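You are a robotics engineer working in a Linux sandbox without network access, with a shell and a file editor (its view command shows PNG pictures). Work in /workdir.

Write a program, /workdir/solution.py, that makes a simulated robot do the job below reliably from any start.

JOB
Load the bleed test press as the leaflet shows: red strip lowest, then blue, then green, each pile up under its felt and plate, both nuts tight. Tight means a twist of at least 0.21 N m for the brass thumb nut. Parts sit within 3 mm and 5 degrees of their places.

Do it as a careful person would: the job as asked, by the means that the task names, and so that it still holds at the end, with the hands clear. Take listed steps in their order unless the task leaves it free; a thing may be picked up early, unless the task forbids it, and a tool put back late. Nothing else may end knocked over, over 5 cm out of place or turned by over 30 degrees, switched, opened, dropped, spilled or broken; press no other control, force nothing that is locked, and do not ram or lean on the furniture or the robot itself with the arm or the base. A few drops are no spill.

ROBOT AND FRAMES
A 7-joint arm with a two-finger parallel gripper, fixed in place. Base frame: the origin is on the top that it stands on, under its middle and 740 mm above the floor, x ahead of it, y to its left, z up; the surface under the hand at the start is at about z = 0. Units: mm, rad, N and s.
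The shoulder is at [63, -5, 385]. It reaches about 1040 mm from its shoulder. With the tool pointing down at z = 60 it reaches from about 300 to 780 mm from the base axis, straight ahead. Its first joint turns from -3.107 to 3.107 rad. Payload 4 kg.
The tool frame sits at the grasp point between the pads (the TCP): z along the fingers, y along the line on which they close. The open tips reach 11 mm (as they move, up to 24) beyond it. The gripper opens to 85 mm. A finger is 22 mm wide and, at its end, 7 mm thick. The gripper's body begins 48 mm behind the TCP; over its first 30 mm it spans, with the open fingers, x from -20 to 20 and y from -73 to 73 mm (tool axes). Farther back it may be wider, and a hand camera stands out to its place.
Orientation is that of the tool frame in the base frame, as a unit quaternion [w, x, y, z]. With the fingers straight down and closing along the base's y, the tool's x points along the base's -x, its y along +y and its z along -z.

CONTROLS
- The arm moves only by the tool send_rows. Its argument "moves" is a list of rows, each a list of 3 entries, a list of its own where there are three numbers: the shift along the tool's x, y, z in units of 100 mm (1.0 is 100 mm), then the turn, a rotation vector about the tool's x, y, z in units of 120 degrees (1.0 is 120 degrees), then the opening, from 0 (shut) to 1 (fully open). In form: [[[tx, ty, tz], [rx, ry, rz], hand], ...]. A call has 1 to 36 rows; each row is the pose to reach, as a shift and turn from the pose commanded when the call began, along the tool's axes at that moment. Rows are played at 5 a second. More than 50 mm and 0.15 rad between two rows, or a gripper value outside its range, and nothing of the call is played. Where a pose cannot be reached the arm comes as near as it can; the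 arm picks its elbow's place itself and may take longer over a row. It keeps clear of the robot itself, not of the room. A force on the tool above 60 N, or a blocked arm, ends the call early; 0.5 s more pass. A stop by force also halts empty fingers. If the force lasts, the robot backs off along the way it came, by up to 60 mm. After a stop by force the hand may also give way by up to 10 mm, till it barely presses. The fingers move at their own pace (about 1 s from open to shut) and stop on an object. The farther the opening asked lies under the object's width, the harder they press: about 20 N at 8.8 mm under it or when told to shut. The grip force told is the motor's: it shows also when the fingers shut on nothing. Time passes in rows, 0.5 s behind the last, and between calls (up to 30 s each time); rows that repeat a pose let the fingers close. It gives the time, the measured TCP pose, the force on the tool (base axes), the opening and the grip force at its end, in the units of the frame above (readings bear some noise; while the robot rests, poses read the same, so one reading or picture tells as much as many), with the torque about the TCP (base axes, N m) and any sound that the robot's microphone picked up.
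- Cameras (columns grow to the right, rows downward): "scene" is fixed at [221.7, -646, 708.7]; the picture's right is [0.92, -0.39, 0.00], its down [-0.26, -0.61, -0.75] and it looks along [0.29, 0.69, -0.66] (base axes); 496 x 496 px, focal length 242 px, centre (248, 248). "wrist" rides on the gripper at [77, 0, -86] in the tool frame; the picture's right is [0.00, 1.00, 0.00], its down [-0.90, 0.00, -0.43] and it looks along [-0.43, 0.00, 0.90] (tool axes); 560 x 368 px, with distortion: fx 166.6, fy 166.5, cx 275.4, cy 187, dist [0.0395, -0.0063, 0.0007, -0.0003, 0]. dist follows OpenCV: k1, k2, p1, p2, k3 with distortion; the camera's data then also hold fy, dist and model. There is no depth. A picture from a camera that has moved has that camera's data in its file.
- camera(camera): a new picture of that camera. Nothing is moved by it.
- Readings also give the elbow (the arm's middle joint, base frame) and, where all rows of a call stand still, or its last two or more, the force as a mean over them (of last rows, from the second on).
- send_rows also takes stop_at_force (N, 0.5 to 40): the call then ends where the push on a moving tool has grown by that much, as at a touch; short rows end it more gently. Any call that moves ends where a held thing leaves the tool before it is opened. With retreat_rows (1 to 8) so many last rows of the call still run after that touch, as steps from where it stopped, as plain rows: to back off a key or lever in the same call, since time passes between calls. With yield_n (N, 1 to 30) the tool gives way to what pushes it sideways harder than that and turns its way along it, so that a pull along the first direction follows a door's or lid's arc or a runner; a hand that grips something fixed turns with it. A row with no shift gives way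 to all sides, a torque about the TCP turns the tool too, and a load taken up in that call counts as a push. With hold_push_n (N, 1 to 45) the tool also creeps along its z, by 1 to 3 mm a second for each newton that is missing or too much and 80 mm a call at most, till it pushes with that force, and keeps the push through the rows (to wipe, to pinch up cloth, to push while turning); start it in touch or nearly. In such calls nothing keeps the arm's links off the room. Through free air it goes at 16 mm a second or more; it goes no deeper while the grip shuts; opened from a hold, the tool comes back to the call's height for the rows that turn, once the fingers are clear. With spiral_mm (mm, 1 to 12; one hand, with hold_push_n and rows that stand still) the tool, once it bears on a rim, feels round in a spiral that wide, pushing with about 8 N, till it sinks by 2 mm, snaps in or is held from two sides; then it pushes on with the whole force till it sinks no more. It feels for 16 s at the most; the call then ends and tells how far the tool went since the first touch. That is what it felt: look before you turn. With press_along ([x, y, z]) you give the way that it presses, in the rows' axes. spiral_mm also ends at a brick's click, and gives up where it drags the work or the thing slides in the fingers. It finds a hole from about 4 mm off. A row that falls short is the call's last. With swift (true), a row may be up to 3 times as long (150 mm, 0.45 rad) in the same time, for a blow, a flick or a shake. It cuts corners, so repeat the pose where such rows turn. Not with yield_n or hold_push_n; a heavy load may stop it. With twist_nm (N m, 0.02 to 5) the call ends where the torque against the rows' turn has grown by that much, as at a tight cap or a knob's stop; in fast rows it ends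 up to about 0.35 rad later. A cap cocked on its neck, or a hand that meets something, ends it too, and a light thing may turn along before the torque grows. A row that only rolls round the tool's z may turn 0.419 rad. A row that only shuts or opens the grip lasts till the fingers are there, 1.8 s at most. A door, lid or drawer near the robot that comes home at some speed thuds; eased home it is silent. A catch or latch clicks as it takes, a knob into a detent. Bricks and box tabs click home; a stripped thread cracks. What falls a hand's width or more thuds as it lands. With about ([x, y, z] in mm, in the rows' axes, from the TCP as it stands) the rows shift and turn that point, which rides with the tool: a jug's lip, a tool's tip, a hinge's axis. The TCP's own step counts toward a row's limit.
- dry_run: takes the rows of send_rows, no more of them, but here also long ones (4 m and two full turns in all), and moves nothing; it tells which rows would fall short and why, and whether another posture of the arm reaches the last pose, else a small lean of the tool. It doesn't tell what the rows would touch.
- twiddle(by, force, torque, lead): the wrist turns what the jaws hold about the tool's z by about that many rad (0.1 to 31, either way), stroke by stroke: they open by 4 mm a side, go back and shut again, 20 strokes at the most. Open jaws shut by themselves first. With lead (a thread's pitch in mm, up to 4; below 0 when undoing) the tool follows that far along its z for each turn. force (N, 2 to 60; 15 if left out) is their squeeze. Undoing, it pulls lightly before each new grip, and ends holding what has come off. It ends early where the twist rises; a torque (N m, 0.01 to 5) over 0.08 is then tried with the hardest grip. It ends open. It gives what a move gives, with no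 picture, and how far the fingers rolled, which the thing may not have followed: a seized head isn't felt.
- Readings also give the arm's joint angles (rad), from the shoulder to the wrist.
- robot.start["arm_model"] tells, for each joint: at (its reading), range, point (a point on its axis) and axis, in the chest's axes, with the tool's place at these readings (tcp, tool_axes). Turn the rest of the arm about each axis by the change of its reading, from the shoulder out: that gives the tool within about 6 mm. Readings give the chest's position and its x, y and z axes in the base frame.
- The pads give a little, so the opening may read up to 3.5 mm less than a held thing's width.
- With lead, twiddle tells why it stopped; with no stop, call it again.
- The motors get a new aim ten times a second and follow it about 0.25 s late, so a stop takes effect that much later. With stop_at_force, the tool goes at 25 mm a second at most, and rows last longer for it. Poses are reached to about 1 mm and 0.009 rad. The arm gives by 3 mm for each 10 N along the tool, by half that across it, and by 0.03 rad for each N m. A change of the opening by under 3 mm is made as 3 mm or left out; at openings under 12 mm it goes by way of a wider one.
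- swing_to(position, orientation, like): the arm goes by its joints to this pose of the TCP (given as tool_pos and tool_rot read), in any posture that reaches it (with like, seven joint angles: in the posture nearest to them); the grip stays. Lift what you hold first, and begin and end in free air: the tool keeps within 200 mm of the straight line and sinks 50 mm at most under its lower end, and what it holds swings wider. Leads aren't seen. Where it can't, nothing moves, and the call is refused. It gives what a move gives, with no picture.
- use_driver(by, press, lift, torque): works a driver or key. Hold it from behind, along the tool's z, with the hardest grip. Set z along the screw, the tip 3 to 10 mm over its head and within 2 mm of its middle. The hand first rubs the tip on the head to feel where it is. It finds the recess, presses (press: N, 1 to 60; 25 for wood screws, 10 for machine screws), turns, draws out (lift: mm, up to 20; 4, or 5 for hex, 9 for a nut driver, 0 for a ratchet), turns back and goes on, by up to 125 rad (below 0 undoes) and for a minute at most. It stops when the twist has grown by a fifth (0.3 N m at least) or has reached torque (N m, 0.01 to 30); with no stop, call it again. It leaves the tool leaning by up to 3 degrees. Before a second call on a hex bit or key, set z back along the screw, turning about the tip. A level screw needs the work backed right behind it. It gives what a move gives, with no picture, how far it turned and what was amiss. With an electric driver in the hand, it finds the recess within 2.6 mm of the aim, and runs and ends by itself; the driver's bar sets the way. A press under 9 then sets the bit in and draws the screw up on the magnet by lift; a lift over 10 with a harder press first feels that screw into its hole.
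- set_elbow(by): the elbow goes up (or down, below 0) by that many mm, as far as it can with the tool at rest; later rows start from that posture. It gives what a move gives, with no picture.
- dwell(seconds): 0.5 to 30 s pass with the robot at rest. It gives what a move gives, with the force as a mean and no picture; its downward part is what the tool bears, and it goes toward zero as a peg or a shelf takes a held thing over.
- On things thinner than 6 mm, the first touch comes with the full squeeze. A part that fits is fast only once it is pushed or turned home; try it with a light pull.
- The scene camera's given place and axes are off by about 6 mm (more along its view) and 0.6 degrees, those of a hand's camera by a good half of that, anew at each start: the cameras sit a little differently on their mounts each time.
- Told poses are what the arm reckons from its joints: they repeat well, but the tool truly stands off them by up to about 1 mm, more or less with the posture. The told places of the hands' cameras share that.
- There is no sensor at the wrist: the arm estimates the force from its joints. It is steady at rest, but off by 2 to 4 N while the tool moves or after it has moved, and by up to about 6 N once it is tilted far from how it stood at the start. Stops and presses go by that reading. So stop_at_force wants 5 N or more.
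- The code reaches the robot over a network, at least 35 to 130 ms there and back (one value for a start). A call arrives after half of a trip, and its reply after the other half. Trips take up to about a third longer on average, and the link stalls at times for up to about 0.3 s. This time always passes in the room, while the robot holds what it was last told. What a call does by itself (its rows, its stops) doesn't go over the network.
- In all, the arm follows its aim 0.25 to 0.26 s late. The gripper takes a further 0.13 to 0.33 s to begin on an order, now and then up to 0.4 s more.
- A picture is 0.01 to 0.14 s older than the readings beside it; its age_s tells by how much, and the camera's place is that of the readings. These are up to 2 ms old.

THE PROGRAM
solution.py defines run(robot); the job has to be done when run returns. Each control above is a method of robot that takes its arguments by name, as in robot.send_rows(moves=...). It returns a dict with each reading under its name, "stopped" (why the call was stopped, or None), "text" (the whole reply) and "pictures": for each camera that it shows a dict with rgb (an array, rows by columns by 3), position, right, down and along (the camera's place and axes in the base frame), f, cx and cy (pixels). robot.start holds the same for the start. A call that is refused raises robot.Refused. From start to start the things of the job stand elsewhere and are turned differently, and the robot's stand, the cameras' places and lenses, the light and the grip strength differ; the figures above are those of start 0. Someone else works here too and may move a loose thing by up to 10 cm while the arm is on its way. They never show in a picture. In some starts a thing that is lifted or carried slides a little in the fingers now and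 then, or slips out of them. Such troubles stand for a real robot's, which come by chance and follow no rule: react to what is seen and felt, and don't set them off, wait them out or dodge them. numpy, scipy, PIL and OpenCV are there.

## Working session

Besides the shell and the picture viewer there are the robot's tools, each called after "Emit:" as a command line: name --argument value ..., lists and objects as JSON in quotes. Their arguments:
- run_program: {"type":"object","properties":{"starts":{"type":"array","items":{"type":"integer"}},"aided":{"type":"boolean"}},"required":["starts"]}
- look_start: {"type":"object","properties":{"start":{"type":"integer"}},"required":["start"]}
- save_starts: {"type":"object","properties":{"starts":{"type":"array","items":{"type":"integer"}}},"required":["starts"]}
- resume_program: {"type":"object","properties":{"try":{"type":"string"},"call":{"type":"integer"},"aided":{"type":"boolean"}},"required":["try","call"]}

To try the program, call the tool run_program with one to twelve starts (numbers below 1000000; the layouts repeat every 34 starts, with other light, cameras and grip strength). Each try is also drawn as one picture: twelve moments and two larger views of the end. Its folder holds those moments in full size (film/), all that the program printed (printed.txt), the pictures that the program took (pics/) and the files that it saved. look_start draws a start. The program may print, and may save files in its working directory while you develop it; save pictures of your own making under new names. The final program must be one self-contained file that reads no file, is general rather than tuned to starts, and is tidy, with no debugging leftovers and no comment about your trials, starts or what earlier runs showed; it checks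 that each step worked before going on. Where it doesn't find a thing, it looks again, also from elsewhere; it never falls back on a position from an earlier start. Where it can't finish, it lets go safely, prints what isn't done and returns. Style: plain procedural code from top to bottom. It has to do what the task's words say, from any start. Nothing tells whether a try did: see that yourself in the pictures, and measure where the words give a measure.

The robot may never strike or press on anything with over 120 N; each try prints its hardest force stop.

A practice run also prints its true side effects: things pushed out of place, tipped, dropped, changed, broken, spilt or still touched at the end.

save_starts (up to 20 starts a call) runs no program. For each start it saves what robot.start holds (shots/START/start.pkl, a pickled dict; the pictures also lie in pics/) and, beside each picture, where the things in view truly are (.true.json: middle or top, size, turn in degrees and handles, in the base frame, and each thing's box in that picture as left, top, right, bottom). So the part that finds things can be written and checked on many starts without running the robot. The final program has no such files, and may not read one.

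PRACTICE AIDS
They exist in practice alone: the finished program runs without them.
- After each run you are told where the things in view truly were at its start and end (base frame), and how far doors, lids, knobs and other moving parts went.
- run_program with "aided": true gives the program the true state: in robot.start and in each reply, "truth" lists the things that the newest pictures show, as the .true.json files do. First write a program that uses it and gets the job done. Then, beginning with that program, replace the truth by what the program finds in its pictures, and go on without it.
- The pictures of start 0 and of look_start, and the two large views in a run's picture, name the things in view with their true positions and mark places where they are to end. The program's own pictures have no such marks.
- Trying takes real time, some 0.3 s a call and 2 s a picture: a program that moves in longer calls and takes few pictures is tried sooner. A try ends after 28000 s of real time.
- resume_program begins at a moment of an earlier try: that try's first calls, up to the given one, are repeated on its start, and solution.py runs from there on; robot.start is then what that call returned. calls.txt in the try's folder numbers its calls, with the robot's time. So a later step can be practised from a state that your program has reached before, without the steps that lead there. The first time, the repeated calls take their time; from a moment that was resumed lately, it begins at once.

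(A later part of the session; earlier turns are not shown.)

```bash
cd /workdir && sed -n 1086,1452p solution.py; for s in 5016 5017 5018 5020 5023; do echo == $s; ls runs/053_start$s/pics | grep png | tr '\n' ' '; echo; done
```

```text
def locate(part, spread, least=0.3):
    """Measure where a part lies under the hand; tell whether it is there.

    Glare may hide its colour, so a clear outline will do for a part that has been found again from all sides.
    """
    seen = see_part([look()], part.kind, part.pose, (spread, spread, 0, 0, 0, 3))
    there = seen.merit > least or part.sought and seen.share > 0.7
    if there:
        part.pose = seen.pose
    return there


def holding(part):
    """Whether the fingers still hold the part, whose pose is noted as long as they do and where they lose it."""
    part.pose = job.tool @ inv(part.grasp)
    return abs(job.opening - KINDS[part.kind].width) < 4


def pick_up(part, seat):
    """Take up a part so that it can go to its seat in the press; tell whether that worked."""
    set_jaws(KINDS[part.kind].width + 16)
    plan = plan_move(part, seat)
    if plan.cost == np.inf or part.misses > 2 * (part.pose[2, 3] > 15):
        drag_free(part)
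        return False
    if not travel(plan.path[0], plan.joints) or not (locate(part, 5) or part.sought):
        return False
    plan = plan_move(part, seat)
    if plan.cost == np.inf or not travel(plan.path[0], plan.joints):
        part.misses += 1
        return False
    # A nut that has toppled where it stood still looks much the same from above.
    least = {"nut": (0.62, 0.3)}.get(part.kind, (0.3, 0.1))[part.sought]
    if not (move(*plan.path[1:3]) and locate(part, 2, least)):
        move(*plan.path[1::-1])
        return False
    return take(part, as_taken(part) @ plan.facing, plan)


def take(part, pose, plan):
    """From just over a part at a pose, shut the fingers on it and lift it; tell whether that worked."""
    spec, path = KINDS[part.kind], pick_path(pose, plan.grasp, plan.sidestep)
    settle(path[2], 0.6)
    # The tips move forward as the jaws shut, so the open ones first feel whether there is room for that.
    growth = shift(z=tip_reach(spec.width) - tip_reach(job.opening) + 0.8)
    if not feel_to(path[3] @ growth, 2, 7):
        path[3] = path[3] @ shift(z=min((inv(path[3] @ growth) @ job.tool)[2, 3], 0))
    settle(path[3], 0.8)
    part.grasp = centred(inv(pose) @ job.tool)
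    if tip_height(part.kind, part.grasp) < spec.size[2] + 16 * (part.kind == "bar") - 1.8:
        set_jaws(spec.width - 10 if spec.width > 20 else 0)
        if holding(part):
            job.homes.setdefault(job.stacked, part.pose)
            job.held = part
            return (move(*path[2::-1], step=20) or move(path[0])) and holding(part)
        set_jaws(spec.width + 16)
    part.misses += 1
    move(*path[2::-1])
    return False


def measure_hold(view, part):
    """Note the grasp that the picture shows: a part may have stayed, sunk or tipped in the fingers, but not risen."""
    kind, pose, firm = part.kind, job.tool @ inv(part.grasp), (0.6, 0.4, 2, 1, 1.5, 0.4)
    stayed = fit([view], kind, pose, firm)
    sunk = fit([view], kind, best_outline([view], kind, shift(z=-2) @ pose, (0, 0, 3, 1, 1.5, 0)), firm)
    tipped = fit([view], kind, best_outline([view], kind, shift(z=-2) @ pose, (5, 0, 4, 3, 6, 0)), (3, 0.4, 3, 3, 4, 0.4))
    best = 0.35
    for seen, doubt in ((stayed, 0), (sunk, 0), (tipped, 0.18)):
        if seen.share - doubt > best and seen.pose[2, 3] < pose[2, 3] + 2.5:
            best, part.grasp = seen.share - doubt, centred(inv(seen.pose) @ job.tool)


def set_down(part, plan):
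    """Lay the held part down as planned, or else on the table under the hand."""
    path, job.held = plan.path, None
    if plan.cost == np.inf or not travel(path[0], plan.joints, load_balls(part.kind, part.grasp)):
        path = pick_path(shift(*part.pose[:2, 3]) @ turn(z=yaw_of(part.pose)), part.grasp, 0)
    if holding(part) and feel_to(path[1], 5, 8) and move(path[2]):
        feel_to(shift(z=0.5) @ path[3], 2, 6)
    holding(part)
    set_jaws(KINDS[part.kind].width + 12)
    move(*[pose for pose in path[2::-1] if pose[2, 3] > job.tool[2, 3] - 1] or [job.tool])


def let_go():
    """Lay a part that is still held back where it came from, or else on a free spot; free the fingers and lift the hand."""
    part, job.held = job.held, None
    if part is not None and holding(part):
        rise(TRAVEL_Z + 10)
        plan = plan_pick(Record(kind=part.kind, pose=job.homes[job.stacked]), part.grasp)
        set_down(part, plan if plan.cost < np.inf else plan_free_spot(part))
    elif job.opening > job.jaws + 3:
        set_jaws(job.opening + 10)
    rise()


def drag_free(part):
    """Press the shut fingers on a part that they can't get round, and draw it out into the open."""
    plan, part.misses = plan_drag(part), 0
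    set_jaws(0)
    if plan.cost < np.inf and travel(plan.path[0], plan.joints) and feel_to(plan.path[1], 5, 8):
        move(shift(z=-14) @ plan.path[1], step=1.5, stop_at_force=5)
        move(plan.way @ job.tool, step=2.5, hold_push_n=8)
        job.drags.append((part.pose, plan.way[:3, 3]))
        part.pose = plan.way @ part.pose


def tip_up(nut):
    """Carry a fallen nut to a free spot, and tip it towards upright by up to a quarter turn where the hand has room to lean."""
    axis = nut.pose[:3, 2]
    tilt = min(NUT_RESTS, key=lambda tilt: abs(np.radians(tilt) - np.arccos(axis[2])))
    lying = shift(*nut.pose[:3, 3] + NUT_RESTS[0] * axis) @ shift(z=-NUT_RESTS[tilt]) @ turn(z=np.arctan2(axis[1], axis[0]))
    set_jaws(KINDS["nut"].width + 16)
    for by, aslant in product((min(tilt, 90), 0), (0, 0.45, -0.45)):
        plan = plan_tip(lying @ turn(z=aslant), tilt, by, tilt < 180)
        if plan.cost < np.inf:
            near = travel(plan.path[0], plan.joints) and move(*plan.path[1:3])
            if near and take(nut, lying @ turn(z=aslant) @ plan.facing, plan):
                nut.grasp = shift(z=NUT_RESTS[tilt - by]) @ turn(y=np.radians(-by)) @ shift(z=-NUT_RESTS[tilt]) @ nut.grasp
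                set_down(nut, plan_free_spot(nut, tilt - by))
            return


def turn_over(part):
    """Take an overturned strip by one end, or the bar by its raised edge, and tilt it till it falls the right way up."""
    if part.kind == "bar":
        held = Record(kind="flange", pose=part.pose @ turn(z=np.pi * (part.pose[2, 1] < 0)) @ FLANGE, misses=0)
        grasps = [grasp_on(held, np.radians(lean), 0) @ facing for lean in (0, 20, -20) for facing in facings("bar")]
    else:
        part.pose = part.pose @ PILE_DOWN
        held = Record(kind="backing", pose=part.pose, misses=0)
        grasps = [grasp_on(held, np.radians(lean), 28) for lean in (38, 30, 22)]
    set_jaws(KINDS[held.kind].width + 16)
    plan = min((plan_pick(held, grasp, part.kind == "bar") for grasp in grasps), key=lambda plan: plan.cost)
    near = plan.cost < np.inf and travel(plan.path[0], plan.joints) and move(*plan.path[1:3])
    if near and take(held, as_taken(held) @ plan.facing, plan):
        held.grasp = TOPPLING[held.kind] @ held.grasp
        set_down(held, plan_free_spot(held))
        part.pose = held.pose
    elif held.misses or not near:
        rise()
        drag_free(part)


# ---------------------------------------------------------------- putting in

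def work_down(part, place, height, step, aside):
    """Lower a held part over its place to a height, trying a little to each side where it catches on the posts.

    Give the place over which it got there, or None.
    """
    for x, y in ((0, 0), (1, 0), (-1, 0), (0, 1), (0, -1)):
        tried = place @ shift(x * aside, y * aside)
        over = tried @ shift(z=height - place[2, 3]) @ part.grasp
        if x or y:
            move(shift(z=3) @ job.tool)
            settle(shift(z=job.tool[2, 3] - over[2, 3]) @ over, 0.2)
        if feel_to(over, step, 6):
            return tried
        if not holding(part):
            break
    return None


def lower_onto_posts(part, place):
    """Thread a held part's holes over the posts and lower it to its place; tell whether it got there."""
    place = work_down(part, place, POST_TOP - 7, 1, 1.6)
    if place is not None and part.kind != "nut":
        place = work_down(part, place, SHANK_TOP - 2 if 0 < SHANK_TOP - place[2, 3] < 9 else place[2, 3] + 7, 3, 1.0)
    if place is None:
        return False
    move(shift(z=-2 if part.kind == "nut" else 0.5) @ place @ part.grasp, step=1.1, stop_at_force=6.5)
    return (job.tool @ inv(part.grasp))[2, 3] < place[2, 3] + (5.5 if part.kind == "nut" else 8)


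def lower_between_posts(part, place):
    """Lower a held strip or felt till it, or the finger tips, are just over its bed; tell whether it got there."""
    lowest = shift(z=0.8 - min(tip_height(part.kind, part.grasp), 0)) @ place @ part.grasp
    if not feel_to(shift(z=7) @ lowest, 5, 8):
        return False
    settle(shift(z=7) @ lowest)
    move(lowest, step=1, stop_at_force=7)
    return True


def put_in(part, seat):
    """Bring the held part to its seat in the press and let go; tell whether that worked."""
    kind = part.kind
    for _ in range(5):
        plan, planned = plan_place(kind, seat, part.grasp), part.grasp
        if plan.cost == np.inf or not travel(plan.path[0], plan.joints, load_balls(kind, planned)) or not holding(part):
            return False
        view = look()
        measure_hold(view, part)
        shown = follow_press(view, [part_block(kind, job.tool @ inv(part.grasp), 3)])
        top = see_top([view], 4.5 if shown else 3)
        if not (part.checked or top.straight or shown and not top.strayed):
            part.checked = True
            return False
        if abs(six_of(inv(planned) @ part.grasp)[4]) > np.radians(4):
            continue
        place = job.press @ plan.seat
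        above, over = (shift(z=z - place[2, 3]) @ place @ part.grasp for z in (TRAVEL_Z, POST_TOP + 8))
        if not (move(above) and move(over, step=10)):
            return False
        settle(over, 0.2)
        there = holding(part) and (lower_onto_posts(part, place) if KINDS[kind].holes else lower_between_posts(part, place))
        if not holding(part):
            return False
        if there:
            job.held = None
            set_jaws(KINDS[kind].width + 12)
        move(shift(z=above[2, 3] - job.tool[2, 3]) @ job.tool, step=30 if there else 8)
        if there:
            return True
    return False


def lies_right(part, seat):
    """Look whether a strip or felt has come to lie on its seat; the posts see to that for the other parts."""
    if KINDS[part.kind].holes:
        return True
    seen = see_part([look()], part.kind, job.press @ seat, (3, 3, 0, 0, 0, 3))
    return seen.merit > 0.35 and at_seat(part.kind, seen.pose, seat)


def choose(kind, seat):
    """Of the parts of a kind, the one that is easiest to take."""
    parts = [part for part in job.parts if part.kind == kind]
    if not parts:
        return Record(kind=kind, pose=search_widely(kind))
    part = min(parts, key=lambda part: plan_move(part, seat).cost) if parts[1:] else parts[0]
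    job.parts = [other for other in job.parts if other is not part]
    return part


def hides_top(part):
    """Whether a stray part lies on a strip or felt in the press; it has to be laid aside before that can be checked."""
    return apart(part.pose, job.press) < 90 and part.pose[2, 3] > 15 and not KINDS[STACK[job.stacked - 1]].holes


def bring(part, seat):
    """Get a part to its seat in the press, finding it again whenever it has been moved or has slipped away."""
    part.checked, part.sought, part.misses = False, False, 0
    for _ in range(15):
        if part.kind == "nut" and part.pose[2, 2] < 0.9:
            tip_up(part)
        elif part.pose[2, 2] < 0 or part.kind == "bar" and abs(part.pose[2, 1]) > 0.6:
            turn_over(part)
        elif hides_top(part):
            pick_up(part, seat)
        elif pick_up(part, seat) and put_in(part, seat) and lies_right(part, seat):
            return
        let_go()
        views = survey_press()
        find_again(part, views)
        if at_seat(part.kind, part.pose, seat):
            return
        top = see_top(views, 2.1)
        if top.strayed and not hides_top(part):
            job.stacked, job.level = job.stacked - 1, job.level - KINDS[top.kind].size[2]
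            job.parts.append(part)
            stack(top)
            job.parts.pop()
    raise RuntimeError(f"a {part.kind} could not be put in")


def stack(part):
    bring(part, shift(z=job.level))
    job.stacked, job.level = job.stacked + 1, job.level + KINDS[part.kind].size[2]


# ---------------------------------------------------------------- the nuts

def nut_hold(x):
    """The tool's pose around the nut on a post, in the press's frame.

    A stroke from there keeps the fingers clear of the bar's rib.
    """
    side = facing_like("press", job.press, upright((job.press @ shift(x))[:3, 3], 0))
    return shift(x, 0, job.level + 6.5 + tip_reach(28)) @ inv(job.press) @ side @ turn(z=STROKE / 2) @ DOWN


def roll(angle, lead=0.0, wait=0):
    """Roll the tool about its own axis, following a thread's lead, after so many rows at rest."""
    angles = np.r_[np.zeros(wait), np.linspace(0, angle, int(abs(angle) / 0.3) + 2)[1:]]
    play([np.array([0, 0, lead * angle / (2 * np.pi), 0, 0, angle]) for angle in angles])


def grip_nut(x):
    """Shut the fingers on the nut on a post. Unless they are around it already, look first where the press stands."""
    hold = job.nutted[x]
    for attempt in range(4):
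        if attempt:
            survey_press()
        if distance(job.tool, job.press @ hold) > 3:
            rise()
            set_jaws(38)
            seen = travel(job.press @ shift(z=40) @ hold) and (follow_press(look()) or attempt > 0)
            if not (seen and feel_to(job.press @ hold, 4, 8)):
                continue
        settle(job.press @ hold, 0.8)
        set_jaws(0)
        if abs(job.opening - KINDS["nut"].width) < 4 and distance(job.tool, job.press @ hold) < 3:
            return
        set_jaws(38)
    raise RuntimeError("a nut could not be gripped on its post")


def run_down(x):
    """Turn a nut down its post, stroke by stroke, till it is close over the bar."""
    for _ in range(int(THREAD / PITCH * 2 * np.pi / STROKE)):
        grip_nut(x)
        roll(STROKE, PITCH)
        job.jaws = 38
        roll(-STROKE, wait=2)


def tighten(x, twist):
    """Give a nut a few strokes with a hard grip; tell whether it has come to stand a twist."""
    for _ in range(3):
        grip_nut(x)
        reply = job.robot.twiddle(by=1.0, force=20, torque=twist, lead=PITCH)
        note(reply)
        job.jaws = 38
        move(job.press @ job.nutted[x])
        if "torque asked" in (reply["stopped"] or ""):
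            return True
    return False


def fasten_nuts():
    """Put both nuts on, run them down and tighten them by turns, so that the bar stays level."""
    posts = (POST_X, -POST_X)
    for x in posts:
        seat = shift(x, 0, job.level + THREAD)
        bring(choose("nut", seat), seat)
        job.nutted[x] = nut_hold(x)
    for x in posts:
        run_down(x)
    for twist, rounds in TWISTS:
        tight = any(all([tighten(x, twist) for x in posts]) for _ in range(rounds))
    if not tight:
        raise RuntimeError("the nuts did not come tight")


# ---------------------------------------------------------------- the job

def run(robot):
    job.robot, job.arm = robot, read_arm_model(robot.start)
    note(robot.start)
    job.eye = inv(job.tool) @ seat_of(robot.start["pictures"]["wrist"])
    job.press = job.leaflet = job.held = None
    job.parts, job.beds, job.drags, job.homes, job.nutted, job.tints = [], [], [], {}, {}, ([], [])
    job.stacked, job.level = 0, KINDS["press"].size[2]
    try:
        take_stock(find_press() + look_about())
        for kind in STACK:
            stack(choose(kind, shift(z=job.level)))
        fasten_nuts()
        print("The press is loaded and both nuts are tight.")
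    except (RuntimeError, robot.Refused) as trouble:
        let_go()
        print(f"Not done: {', '.join(STACK[job.stacked:] + ['tightening the nuts'])}. Reason: {trouble}.")
    rise(220)
== 5016
000_scene.png 000_wrist.png 004_wrist.png 007_wrist.png 010_wrist.png 013_wrist.png 015_wrist.png 018_wrist.png 021_wrist.png 024_wrist.png 028_wrist.png 030_wrist.png 033_wrist.png 037_wrist.png 041_wrist.png 052_wrist.png 070_wrist.png 074_wrist.png 077_wrist.png 089_wrist.png 102_wrist.png 105_wrist.png 109_wrist.png 119_wrist.png 150_wrist.png 153_wrist.png 164_wrist.png 180_wrist.png 184_wrist.png 187_wrist.png 195_wrist.png 211_wrist.png 214_wrist.png 217_wrist.png 225_wrist.png 245_wrist.png 249_wrist.png 256_wrist.png 269_wrist.png 274_wrist.png 277_wrist.png 279_wrist.png 281_wrist.png 285_wrist.png 288_wrist.png 295_wrist.png 311_wrist.png 314_wrist.png 317_wrist.png 326_wrist.png 334_wrist.png 337_wrist.png 341_wrist.png 351_wrist.png 368_wrist.png 371_wrist.png 382_wrist.png 396_wrist.png 399_wrist.png 407_wrist.png 420_wrist.png 424_wrist.png 431_wrist.png 445_wrist.png 534_wrist.png 624_wrist.png 640_wrist.png 656_wrist.png 664_wrist.png 673_wrist.png 681_wrist.png 689_wrist.png 699_wrist.png 
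== 5017
000_scene.png 000_wrist.png 005_wrist.png 008_wrist.png 011_wrist.png 014_wrist.png 016_wrist.png 019_wrist.png 022_wrist.png 025_wrist.png 029_wrist.png 031_wrist.png 034_wrist.png 038_wrist.png 042_wrist.png 055_wrist.png 072_wrist.png 076_wrist.png 079_wrist.png 089_wrist.png 106_wrist.png 109_wrist.png 112_wrist.png 122_wrist.png 173_wrist.png 177_wrist.png 185_wrist.png 201_wrist.png 204_wrist.png 207_wrist.png 215_wrist.png 231_wrist.png 235_wrist.png 238_wrist.png 245_wrist.png 280_wrist.png 283_wrist.png 291_wrist.png 305_wrist.png 308_wrist.png 311_wrist.png 319_wrist.png 335_wrist.png 339_wrist.png 342_wrist.png 350_wrist.png 366_wrist.png 370_wrist.png 375_wrist.png 377_wrist.png 379_wrist.png 382_wrist.png 384_wrist.png 386_wrist.png 388_wrist.png 390_wrist.png 394_wrist.png 397_wrist.png 406_wrist.png 421_wrist.png 424_wrist.png 430_wrist.png 444_wrist.png 447_wrist.png 457_wrist.png 471_wrist.png 556_wrist.png 644_wrist.png 659_wrist.png 679_wrist.png 687_wrist.png 696_wrist.png 707_wrist.png 716_wrist.png 724_wrist.png 
== 5018
000_scene.png 000_wrist.png 004_wrist.png 007_wrist.png 010_wrist.png 013_wrist.png 015_wrist.png 018_wrist.png 021_wrist.png 024_wrist.png 028_wrist.png 030_wrist.png 033_wrist.png 037_wrist.png 041_wrist.png 053_wrist.png 066_wrist.png 070_wrist.png 073_wrist.png 082_wrist.png 099_wrist.png 103_wrist.png 106_wrist.png 115_wrist.png 133_wrist.png 136_wrist.png 147_wrist.png 160_wrist.png 164_wrist.png 167_wrist.png 177_wrist.png 189_wrist.png 193_wrist.png 196_wrist.png 209_wrist.png 225_wrist.png 228_wrist.png 242_wrist.png 244_wrist.png 246_wrist.png 248_wrist.png 250_wrist.png 253_wrist.png 255_wrist.png 257_wrist.png 261_wrist.png 264_wrist.png 270_wrist.png 272_wrist.png 275_wrist.png 277_wrist.png 279_wrist.png 281_wrist.png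 283_wrist.png 286_wrist.png 289_wrist.png 292_wrist.png 299_wrist.png 310_wrist.png 313_wrist.png 316_wrist.png 323_wrist.png 339_wrist.png 342_wrist.png 345_wrist.png 352_wrist.png 367_wrist.png 370_wrist.png 381_wrist.png 383_wrist.png 385_wrist.png 387_wrist.png 389_wrist.png 391_wrist.png 393_wrist.png 396_wrist.png 399_wrist.png 402_wrist.png 409_wrist.png 424_wrist.png 427_wrist.png 433_wrist.png 447_wrist.png 450_wrist.png 456_wrist.png 470_wrist.png 563_wrist.png 653_wrist.png 671_wrist.png 687_wrist.png 695_wrist.png 704_wrist.png 714_wrist.png 722_wrist.png 735_wrist.png 
== 5020
000_scene.png 000_wrist.png 005_wrist.png 008_wrist.png 011_wrist.png 014_wrist.png 016_wrist.png 019_wrist.png 022_wrist.png 025_wrist.png 029_wrist.png 031_wrist.png 034_wrist.png 038_wrist.png 042_wrist.png 053_wrist.png 071_wrist.png 075_wrist.png 078_wrist.png 088_wrist.png 105_wrist.png 108_wrist.png 111_wrist.png 122_wrist.png 139_wrist.png 142_wrist.png 150_wrist.png 167_wrist.png 170_wrist.png 173_wrist.png 185_wrist.png 187_wrist.png 189_wrist.png 192_wrist.png 194_wrist.png 196_wrist.png 198_wrist.png 201_wrist.png 204_wrist.png 208_wrist.png 215_wrist.png 230_wrist.png 234_wrist.png 237_wrist.png 248_wrist.png 259_wrist.png 263_wrist.png 275_wrist.png 291_wrist.png 294_wrist.png 297_wrist.png 308_wrist.png 320_wrist.png 323_wrist.png 326_wrist.png 334_wrist.png 351_wrist.png 354_wrist.png 362_wrist.png 372_wrist.png 375_wrist.png 383_wrist.png 396_wrist.png 399_wrist.png 407_wrist.png 421_wrist.png 508_wrist.png 611_wrist.png 628_wrist.png 643_wrist.png 658_wrist.png 672_wrist.png 681_wrist.png 696_wrist.png 711_wrist.png 722_wrist.png 732_wrist.png 742_wrist.png 757_wrist.png 777_wrist.png 786_wrist.png 
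== 5023
000_scene.png 000_wrist.png 005_wrist.png 008_wrist.png 011_wrist.png 014_wrist.png 016_wrist.png 019_wrist.png 022_wrist.png 025_wrist.png 029_wrist.png 031_wrist.png 034_wrist.png 038_wrist.png 042_wrist.png 051_wrist.png 069_wrist.png 072_wrist.png 076_wrist.png 084_wrist.png 102_wrist.png 105_wrist.png 108_wrist.png 119_wrist.png 138_wrist.png 141_wrist.png 153_wrist.png 167_wrist.png 170_wrist.png 173_wrist.png 181_wrist.png 191_wrist.png 194_wrist.png 198_wrist.png 206_wrist.png 222_wrist.png 225_wrist.png 236_wrist.png 251_wrist.png 255_wrist.png 258_wrist.png 268_wrist.png 281_wrist.png 286_wrist.png 289_wrist.png 297_wrist.png 333_wrist.png 336_wrist.png 347_wrist.png 387_wrist.png 390_wrist.png 398_wrist.png 412_wrist.png 415_wrist.png 423_wrist.png 439_wrist.png 547_wrist.png 641_wrist.png 657_wrist.png 673_wrist.png 685_wrist.png 694_wrist.png 704_wrist.png 712_wrist.png 721_wrist.png 
```

```bash
cd /workdir && cat > sheet53.py <<'EOF'
import sys,glob,os
from PIL import Image, ImageDraw
def sheet(start, ranges, out):
    d=f'runs/053_start{start}'
    L=[l.split() for l in open(d+'/calls.txt')]
    cams=[(int(w[0]),float(w[1])) for w in L if w[3]=='camera']
    pics=sorted(p for p in glob.glob(d+'/pics/*_wrist.png') if not os.path.basename(p).startswith('000'))
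    print(start,len(cams),len(pics))
    sel=[(c,p) for c,p in zip(cams,pics) if any(a<=c[0]<=b for a,b in ranges)]
    W,H=560,368
    cols=3; rows=(len(sel)+cols-1)//cols
    im=Image.new('RGB',(W*cols,H*rows))
    for i,(c,p) in enumerate(sel):
        t=Image.open(p).convert('RGB'); ImageDraw.Draw(t).text((5,5),f'{start} call {c[0]} t {c[1]} {os.path.basename(p)}',fill=(255,0,0))
        im.paste(t,(W*(i%cols),H*(i//cols)))
    im.save(out); print([c[0] for c,p in sel])
sheet(5016,[(210,257)],'s5016.png')
sheet(5017,[(320,342),(349,365)],'s5017.png')
sheet(5018,[(190,212),(222,237)],'s5018a.png')
sheet(5018,[(245,262),(320,345),(352,368)],'s5018b.png')
sheet(5020,[(140,162),(168,185)],'s5020.png')
EOF
python3 sheet53.py; for s in 5016 5017 5018 5020 5023; do echo == $s; awk '{printf "%s", substr($4,1,2)=="sw"?"w":(substr($4,1,2)=="ca"?"C":(substr($4,1,2)=="se"?"r":"T"))}' runs/053_start$s/calls.txt | cut -c1-470; echo; done
```

```text
5016 71 71
[211, 214, 221, 233, 238, 240, 242, 244, 247, 250, 257]
5017 73 73
[326, 329, 334, 336, 338, 340, 342, 351, 354, 363]
5018 93 93
[193, 196, 208, 210, 212, 222, 225, 228, 234, 236]
5018 93 93
[246, 248, 251, 254, 260, 325, 328, 338, 340, 342, 344, 352, 355, 358, 365]
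5020 79 79
[142, 145, 155, 157, 159, 161, 169, 172, 175, 182]
== 5016
rwCwCwCwCwCwCwCwCrwCwCwCrwCwrCrrrrrrrwCrrrrrrrrrrrrrrCrwCwrCrrrrrrrrwCrrrrrrrrrrCrwCwrCrrrrrrrwCrrrrrrrrrrrrrrrrrrrrrrrrwwCwrCrrrrrrrrwCrrrrrrrrrrrrrrCrwCwrCrrrrrwCrrrrrrrrrrrrrrCrwCwrCrrrrrwCrrrrrrrrrrrrrrrrwwCwrCrrrrrwCrrrrrrrrrrrCrrrwCwCwCwCrwCwrCrrrrrwCrrrrrrrrrrrrrrCrwCwrCrrrrrrwCrrrrrrrCrwCwrCrrrrrrrwwCrrrrrrrrrrrrrrwCwrCrrrrrrrrwCrrrrrrrrrrrrwCwrCrrrrrwCrrrrrrrrrrrwCwrCrrrrrwCrrrrrrrrrrrwCrrrrrrrrrrrrrrrrrrrrrrrrrrrrrrrrrrrrrrrrrrrrrrrrrrrrrrrrrrrrrrrrrrrrrrr

== 5017
rrwCwCwCwCwCwCwCwCrwCwCwCrwCwrCrrrrrrrrrwCrrrrrrrrrrrrrCrwCwrCrrrrrrwCrrrrrrrrrrrrrrCrwCwrCrrrrrwwCrrrrrrrrrrrrrrrrrrrrrrrrrrrrrrrrrrrrrrrrrrrrwwCwrCrrrrrwCrrrrrrrrrrrrrrCrwCwrCrrrrrwCrrrrrrrrrrrrrrCrwCwrCrrrrrwCrrrrrrrrrrrrrrrrrrrrrrrrrrrrrrwCwrCrrrrrrwCrrrrrrrrrrrrCrwCwrCrrrrrwCrrrrrrrrrrrrrrCrwwCwrCrrrrrwCrrrrrrrrrrrrrrwCwrCrrrwCwCwCwCwCwCwCwCrwCwrCrrrrrrrwCrrrrrrrrrrrrwCwrCrrrrwCrrrrrrrrrrrwCwrCrrrrrrrrwCrrrrrrrrrrrwCrrrrrrrrrrrrrrrrrrrrrrrrrrrrrrrrrrrrrrrrrrrrr

== 5018
rwCwCwCwCwCwCwCwCrwCwCwCrwCwrCrrrrrrrrwCrrrrrrrrrrCrwCwrCrrrrrwCrrrrrrrrrrrrrrCrwCwrCrrrrrwwCrrrrrrrrrrrrwwCwrCrrrrrrrrwCrrrrrrrrrrrCrwCwrCrrrrrrrwCrrrrrrrrrrCrwwCwrCrrrrrrrrrrwCrrrrrrrrrrrrwwCwrCrrrrrrwrrrwCwCwCwCwCwCwCwCrwCwrCrrrrwCwCwCwCwCwCwCwCrwCwrCrrrrwCrrrrrrrrrrCrwCwrCrrrrwCrrrrrrrrrrrrrrCrwCwrCrrrrrwCrrrrrrrrrrrrwCwrCrrrrrrrrwCwCwCwCwCwCwCwCrwCwrCrrrrrwCrrrrrrrrrrrrwCwrCrrrrwCrrrrrrrrrrrwCwrCrrrrwCrrrrrrrrrrrwCrrrrrrrrrrrrrrrrrrrrrrrrrrrrrrrrrrrrrrrrrrrrrrr

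== 5020
rrwCwCwCwCwCwCwCwCrwCwCwCrwCwrCrrrrrrrwCrrrrrrrrrrrrrrCrwCwrCrrrrrrwCrrrrrrrrrrrrrrCrwCwrCrrrrrrwwCrrrrrrrrrrrrwwCwrCrrrrrwCrrrrrrrrrrrrrrCrwCwrCrrrrrrrrwCwCwCwCwCwCwCwCrwCwrCrrrrrwCrrrrrrrrrrrrrCrwCwrCrrrrrrrrwwCrrrrrrrrwCwrCrrrrrrrrrrwCrrrrrrrrrrrrrrCrwCwrCrrrrrrrrwCrrrrrrrrrrCrwCwrCrrrrrrwCrrrrrrrrrrrrrrwCwrCrrrrrwCrrrrrrrrwCwrCrrrrrwCrrrrrrrrrrrwCwrCrrrrrwCrrrrrrrrrrrwCrrrrrrrrrrrrrrrrrrrrrrrrrrrrrrrrrrrrrrrrrrrrrrrrrrrrrrrrrrrrrrrrrrrrrrrrrrrrrrrrrwCrrrrrrrrrrr

== 5023
rrwCwCwCwCwCwCwCwCrwCwCwCrwCwrCrrrrrwCrrrrrrrrrrrrrrCrwCwrCrrrrrwCrrrrrrrrrrrrrrCrwCwrCrrrrrrwwCrrrrrrrrrrrrrrwwCwrCrrrrrrrrwCrrrrrrrrrrrrCrwCwrCrrrrrwCrrrrrrrrCrwCwrCrrrrrrwCrrrrrrrrrrrrwCwrCrrrrrrrrwCrrrrrrrrrrrrrrCrwCwrCrrrrrrrwCrrrrrrrrrrrrCrwwCwrCrrrrrrwCrrrrrrrrrrrrrrrrrrrrrrrrrrrrrrrrwCwrCrrrrrrrrwCrrrrrrrrrrrrrrrrrrrrrrrrrrrrrrrrrrrrwCwrCrrrrrrwCrrrrrrrrrrrwCwrCrrrrrrwCrrrrrrrrrrrrrwCrrrrrrrrrrrrrrrrrrrrrrrrrrrrrrrrrrrrrrrrrrrrrrrrrrrrrrrrrrrrrrrrrrrrrrrrrrr
```

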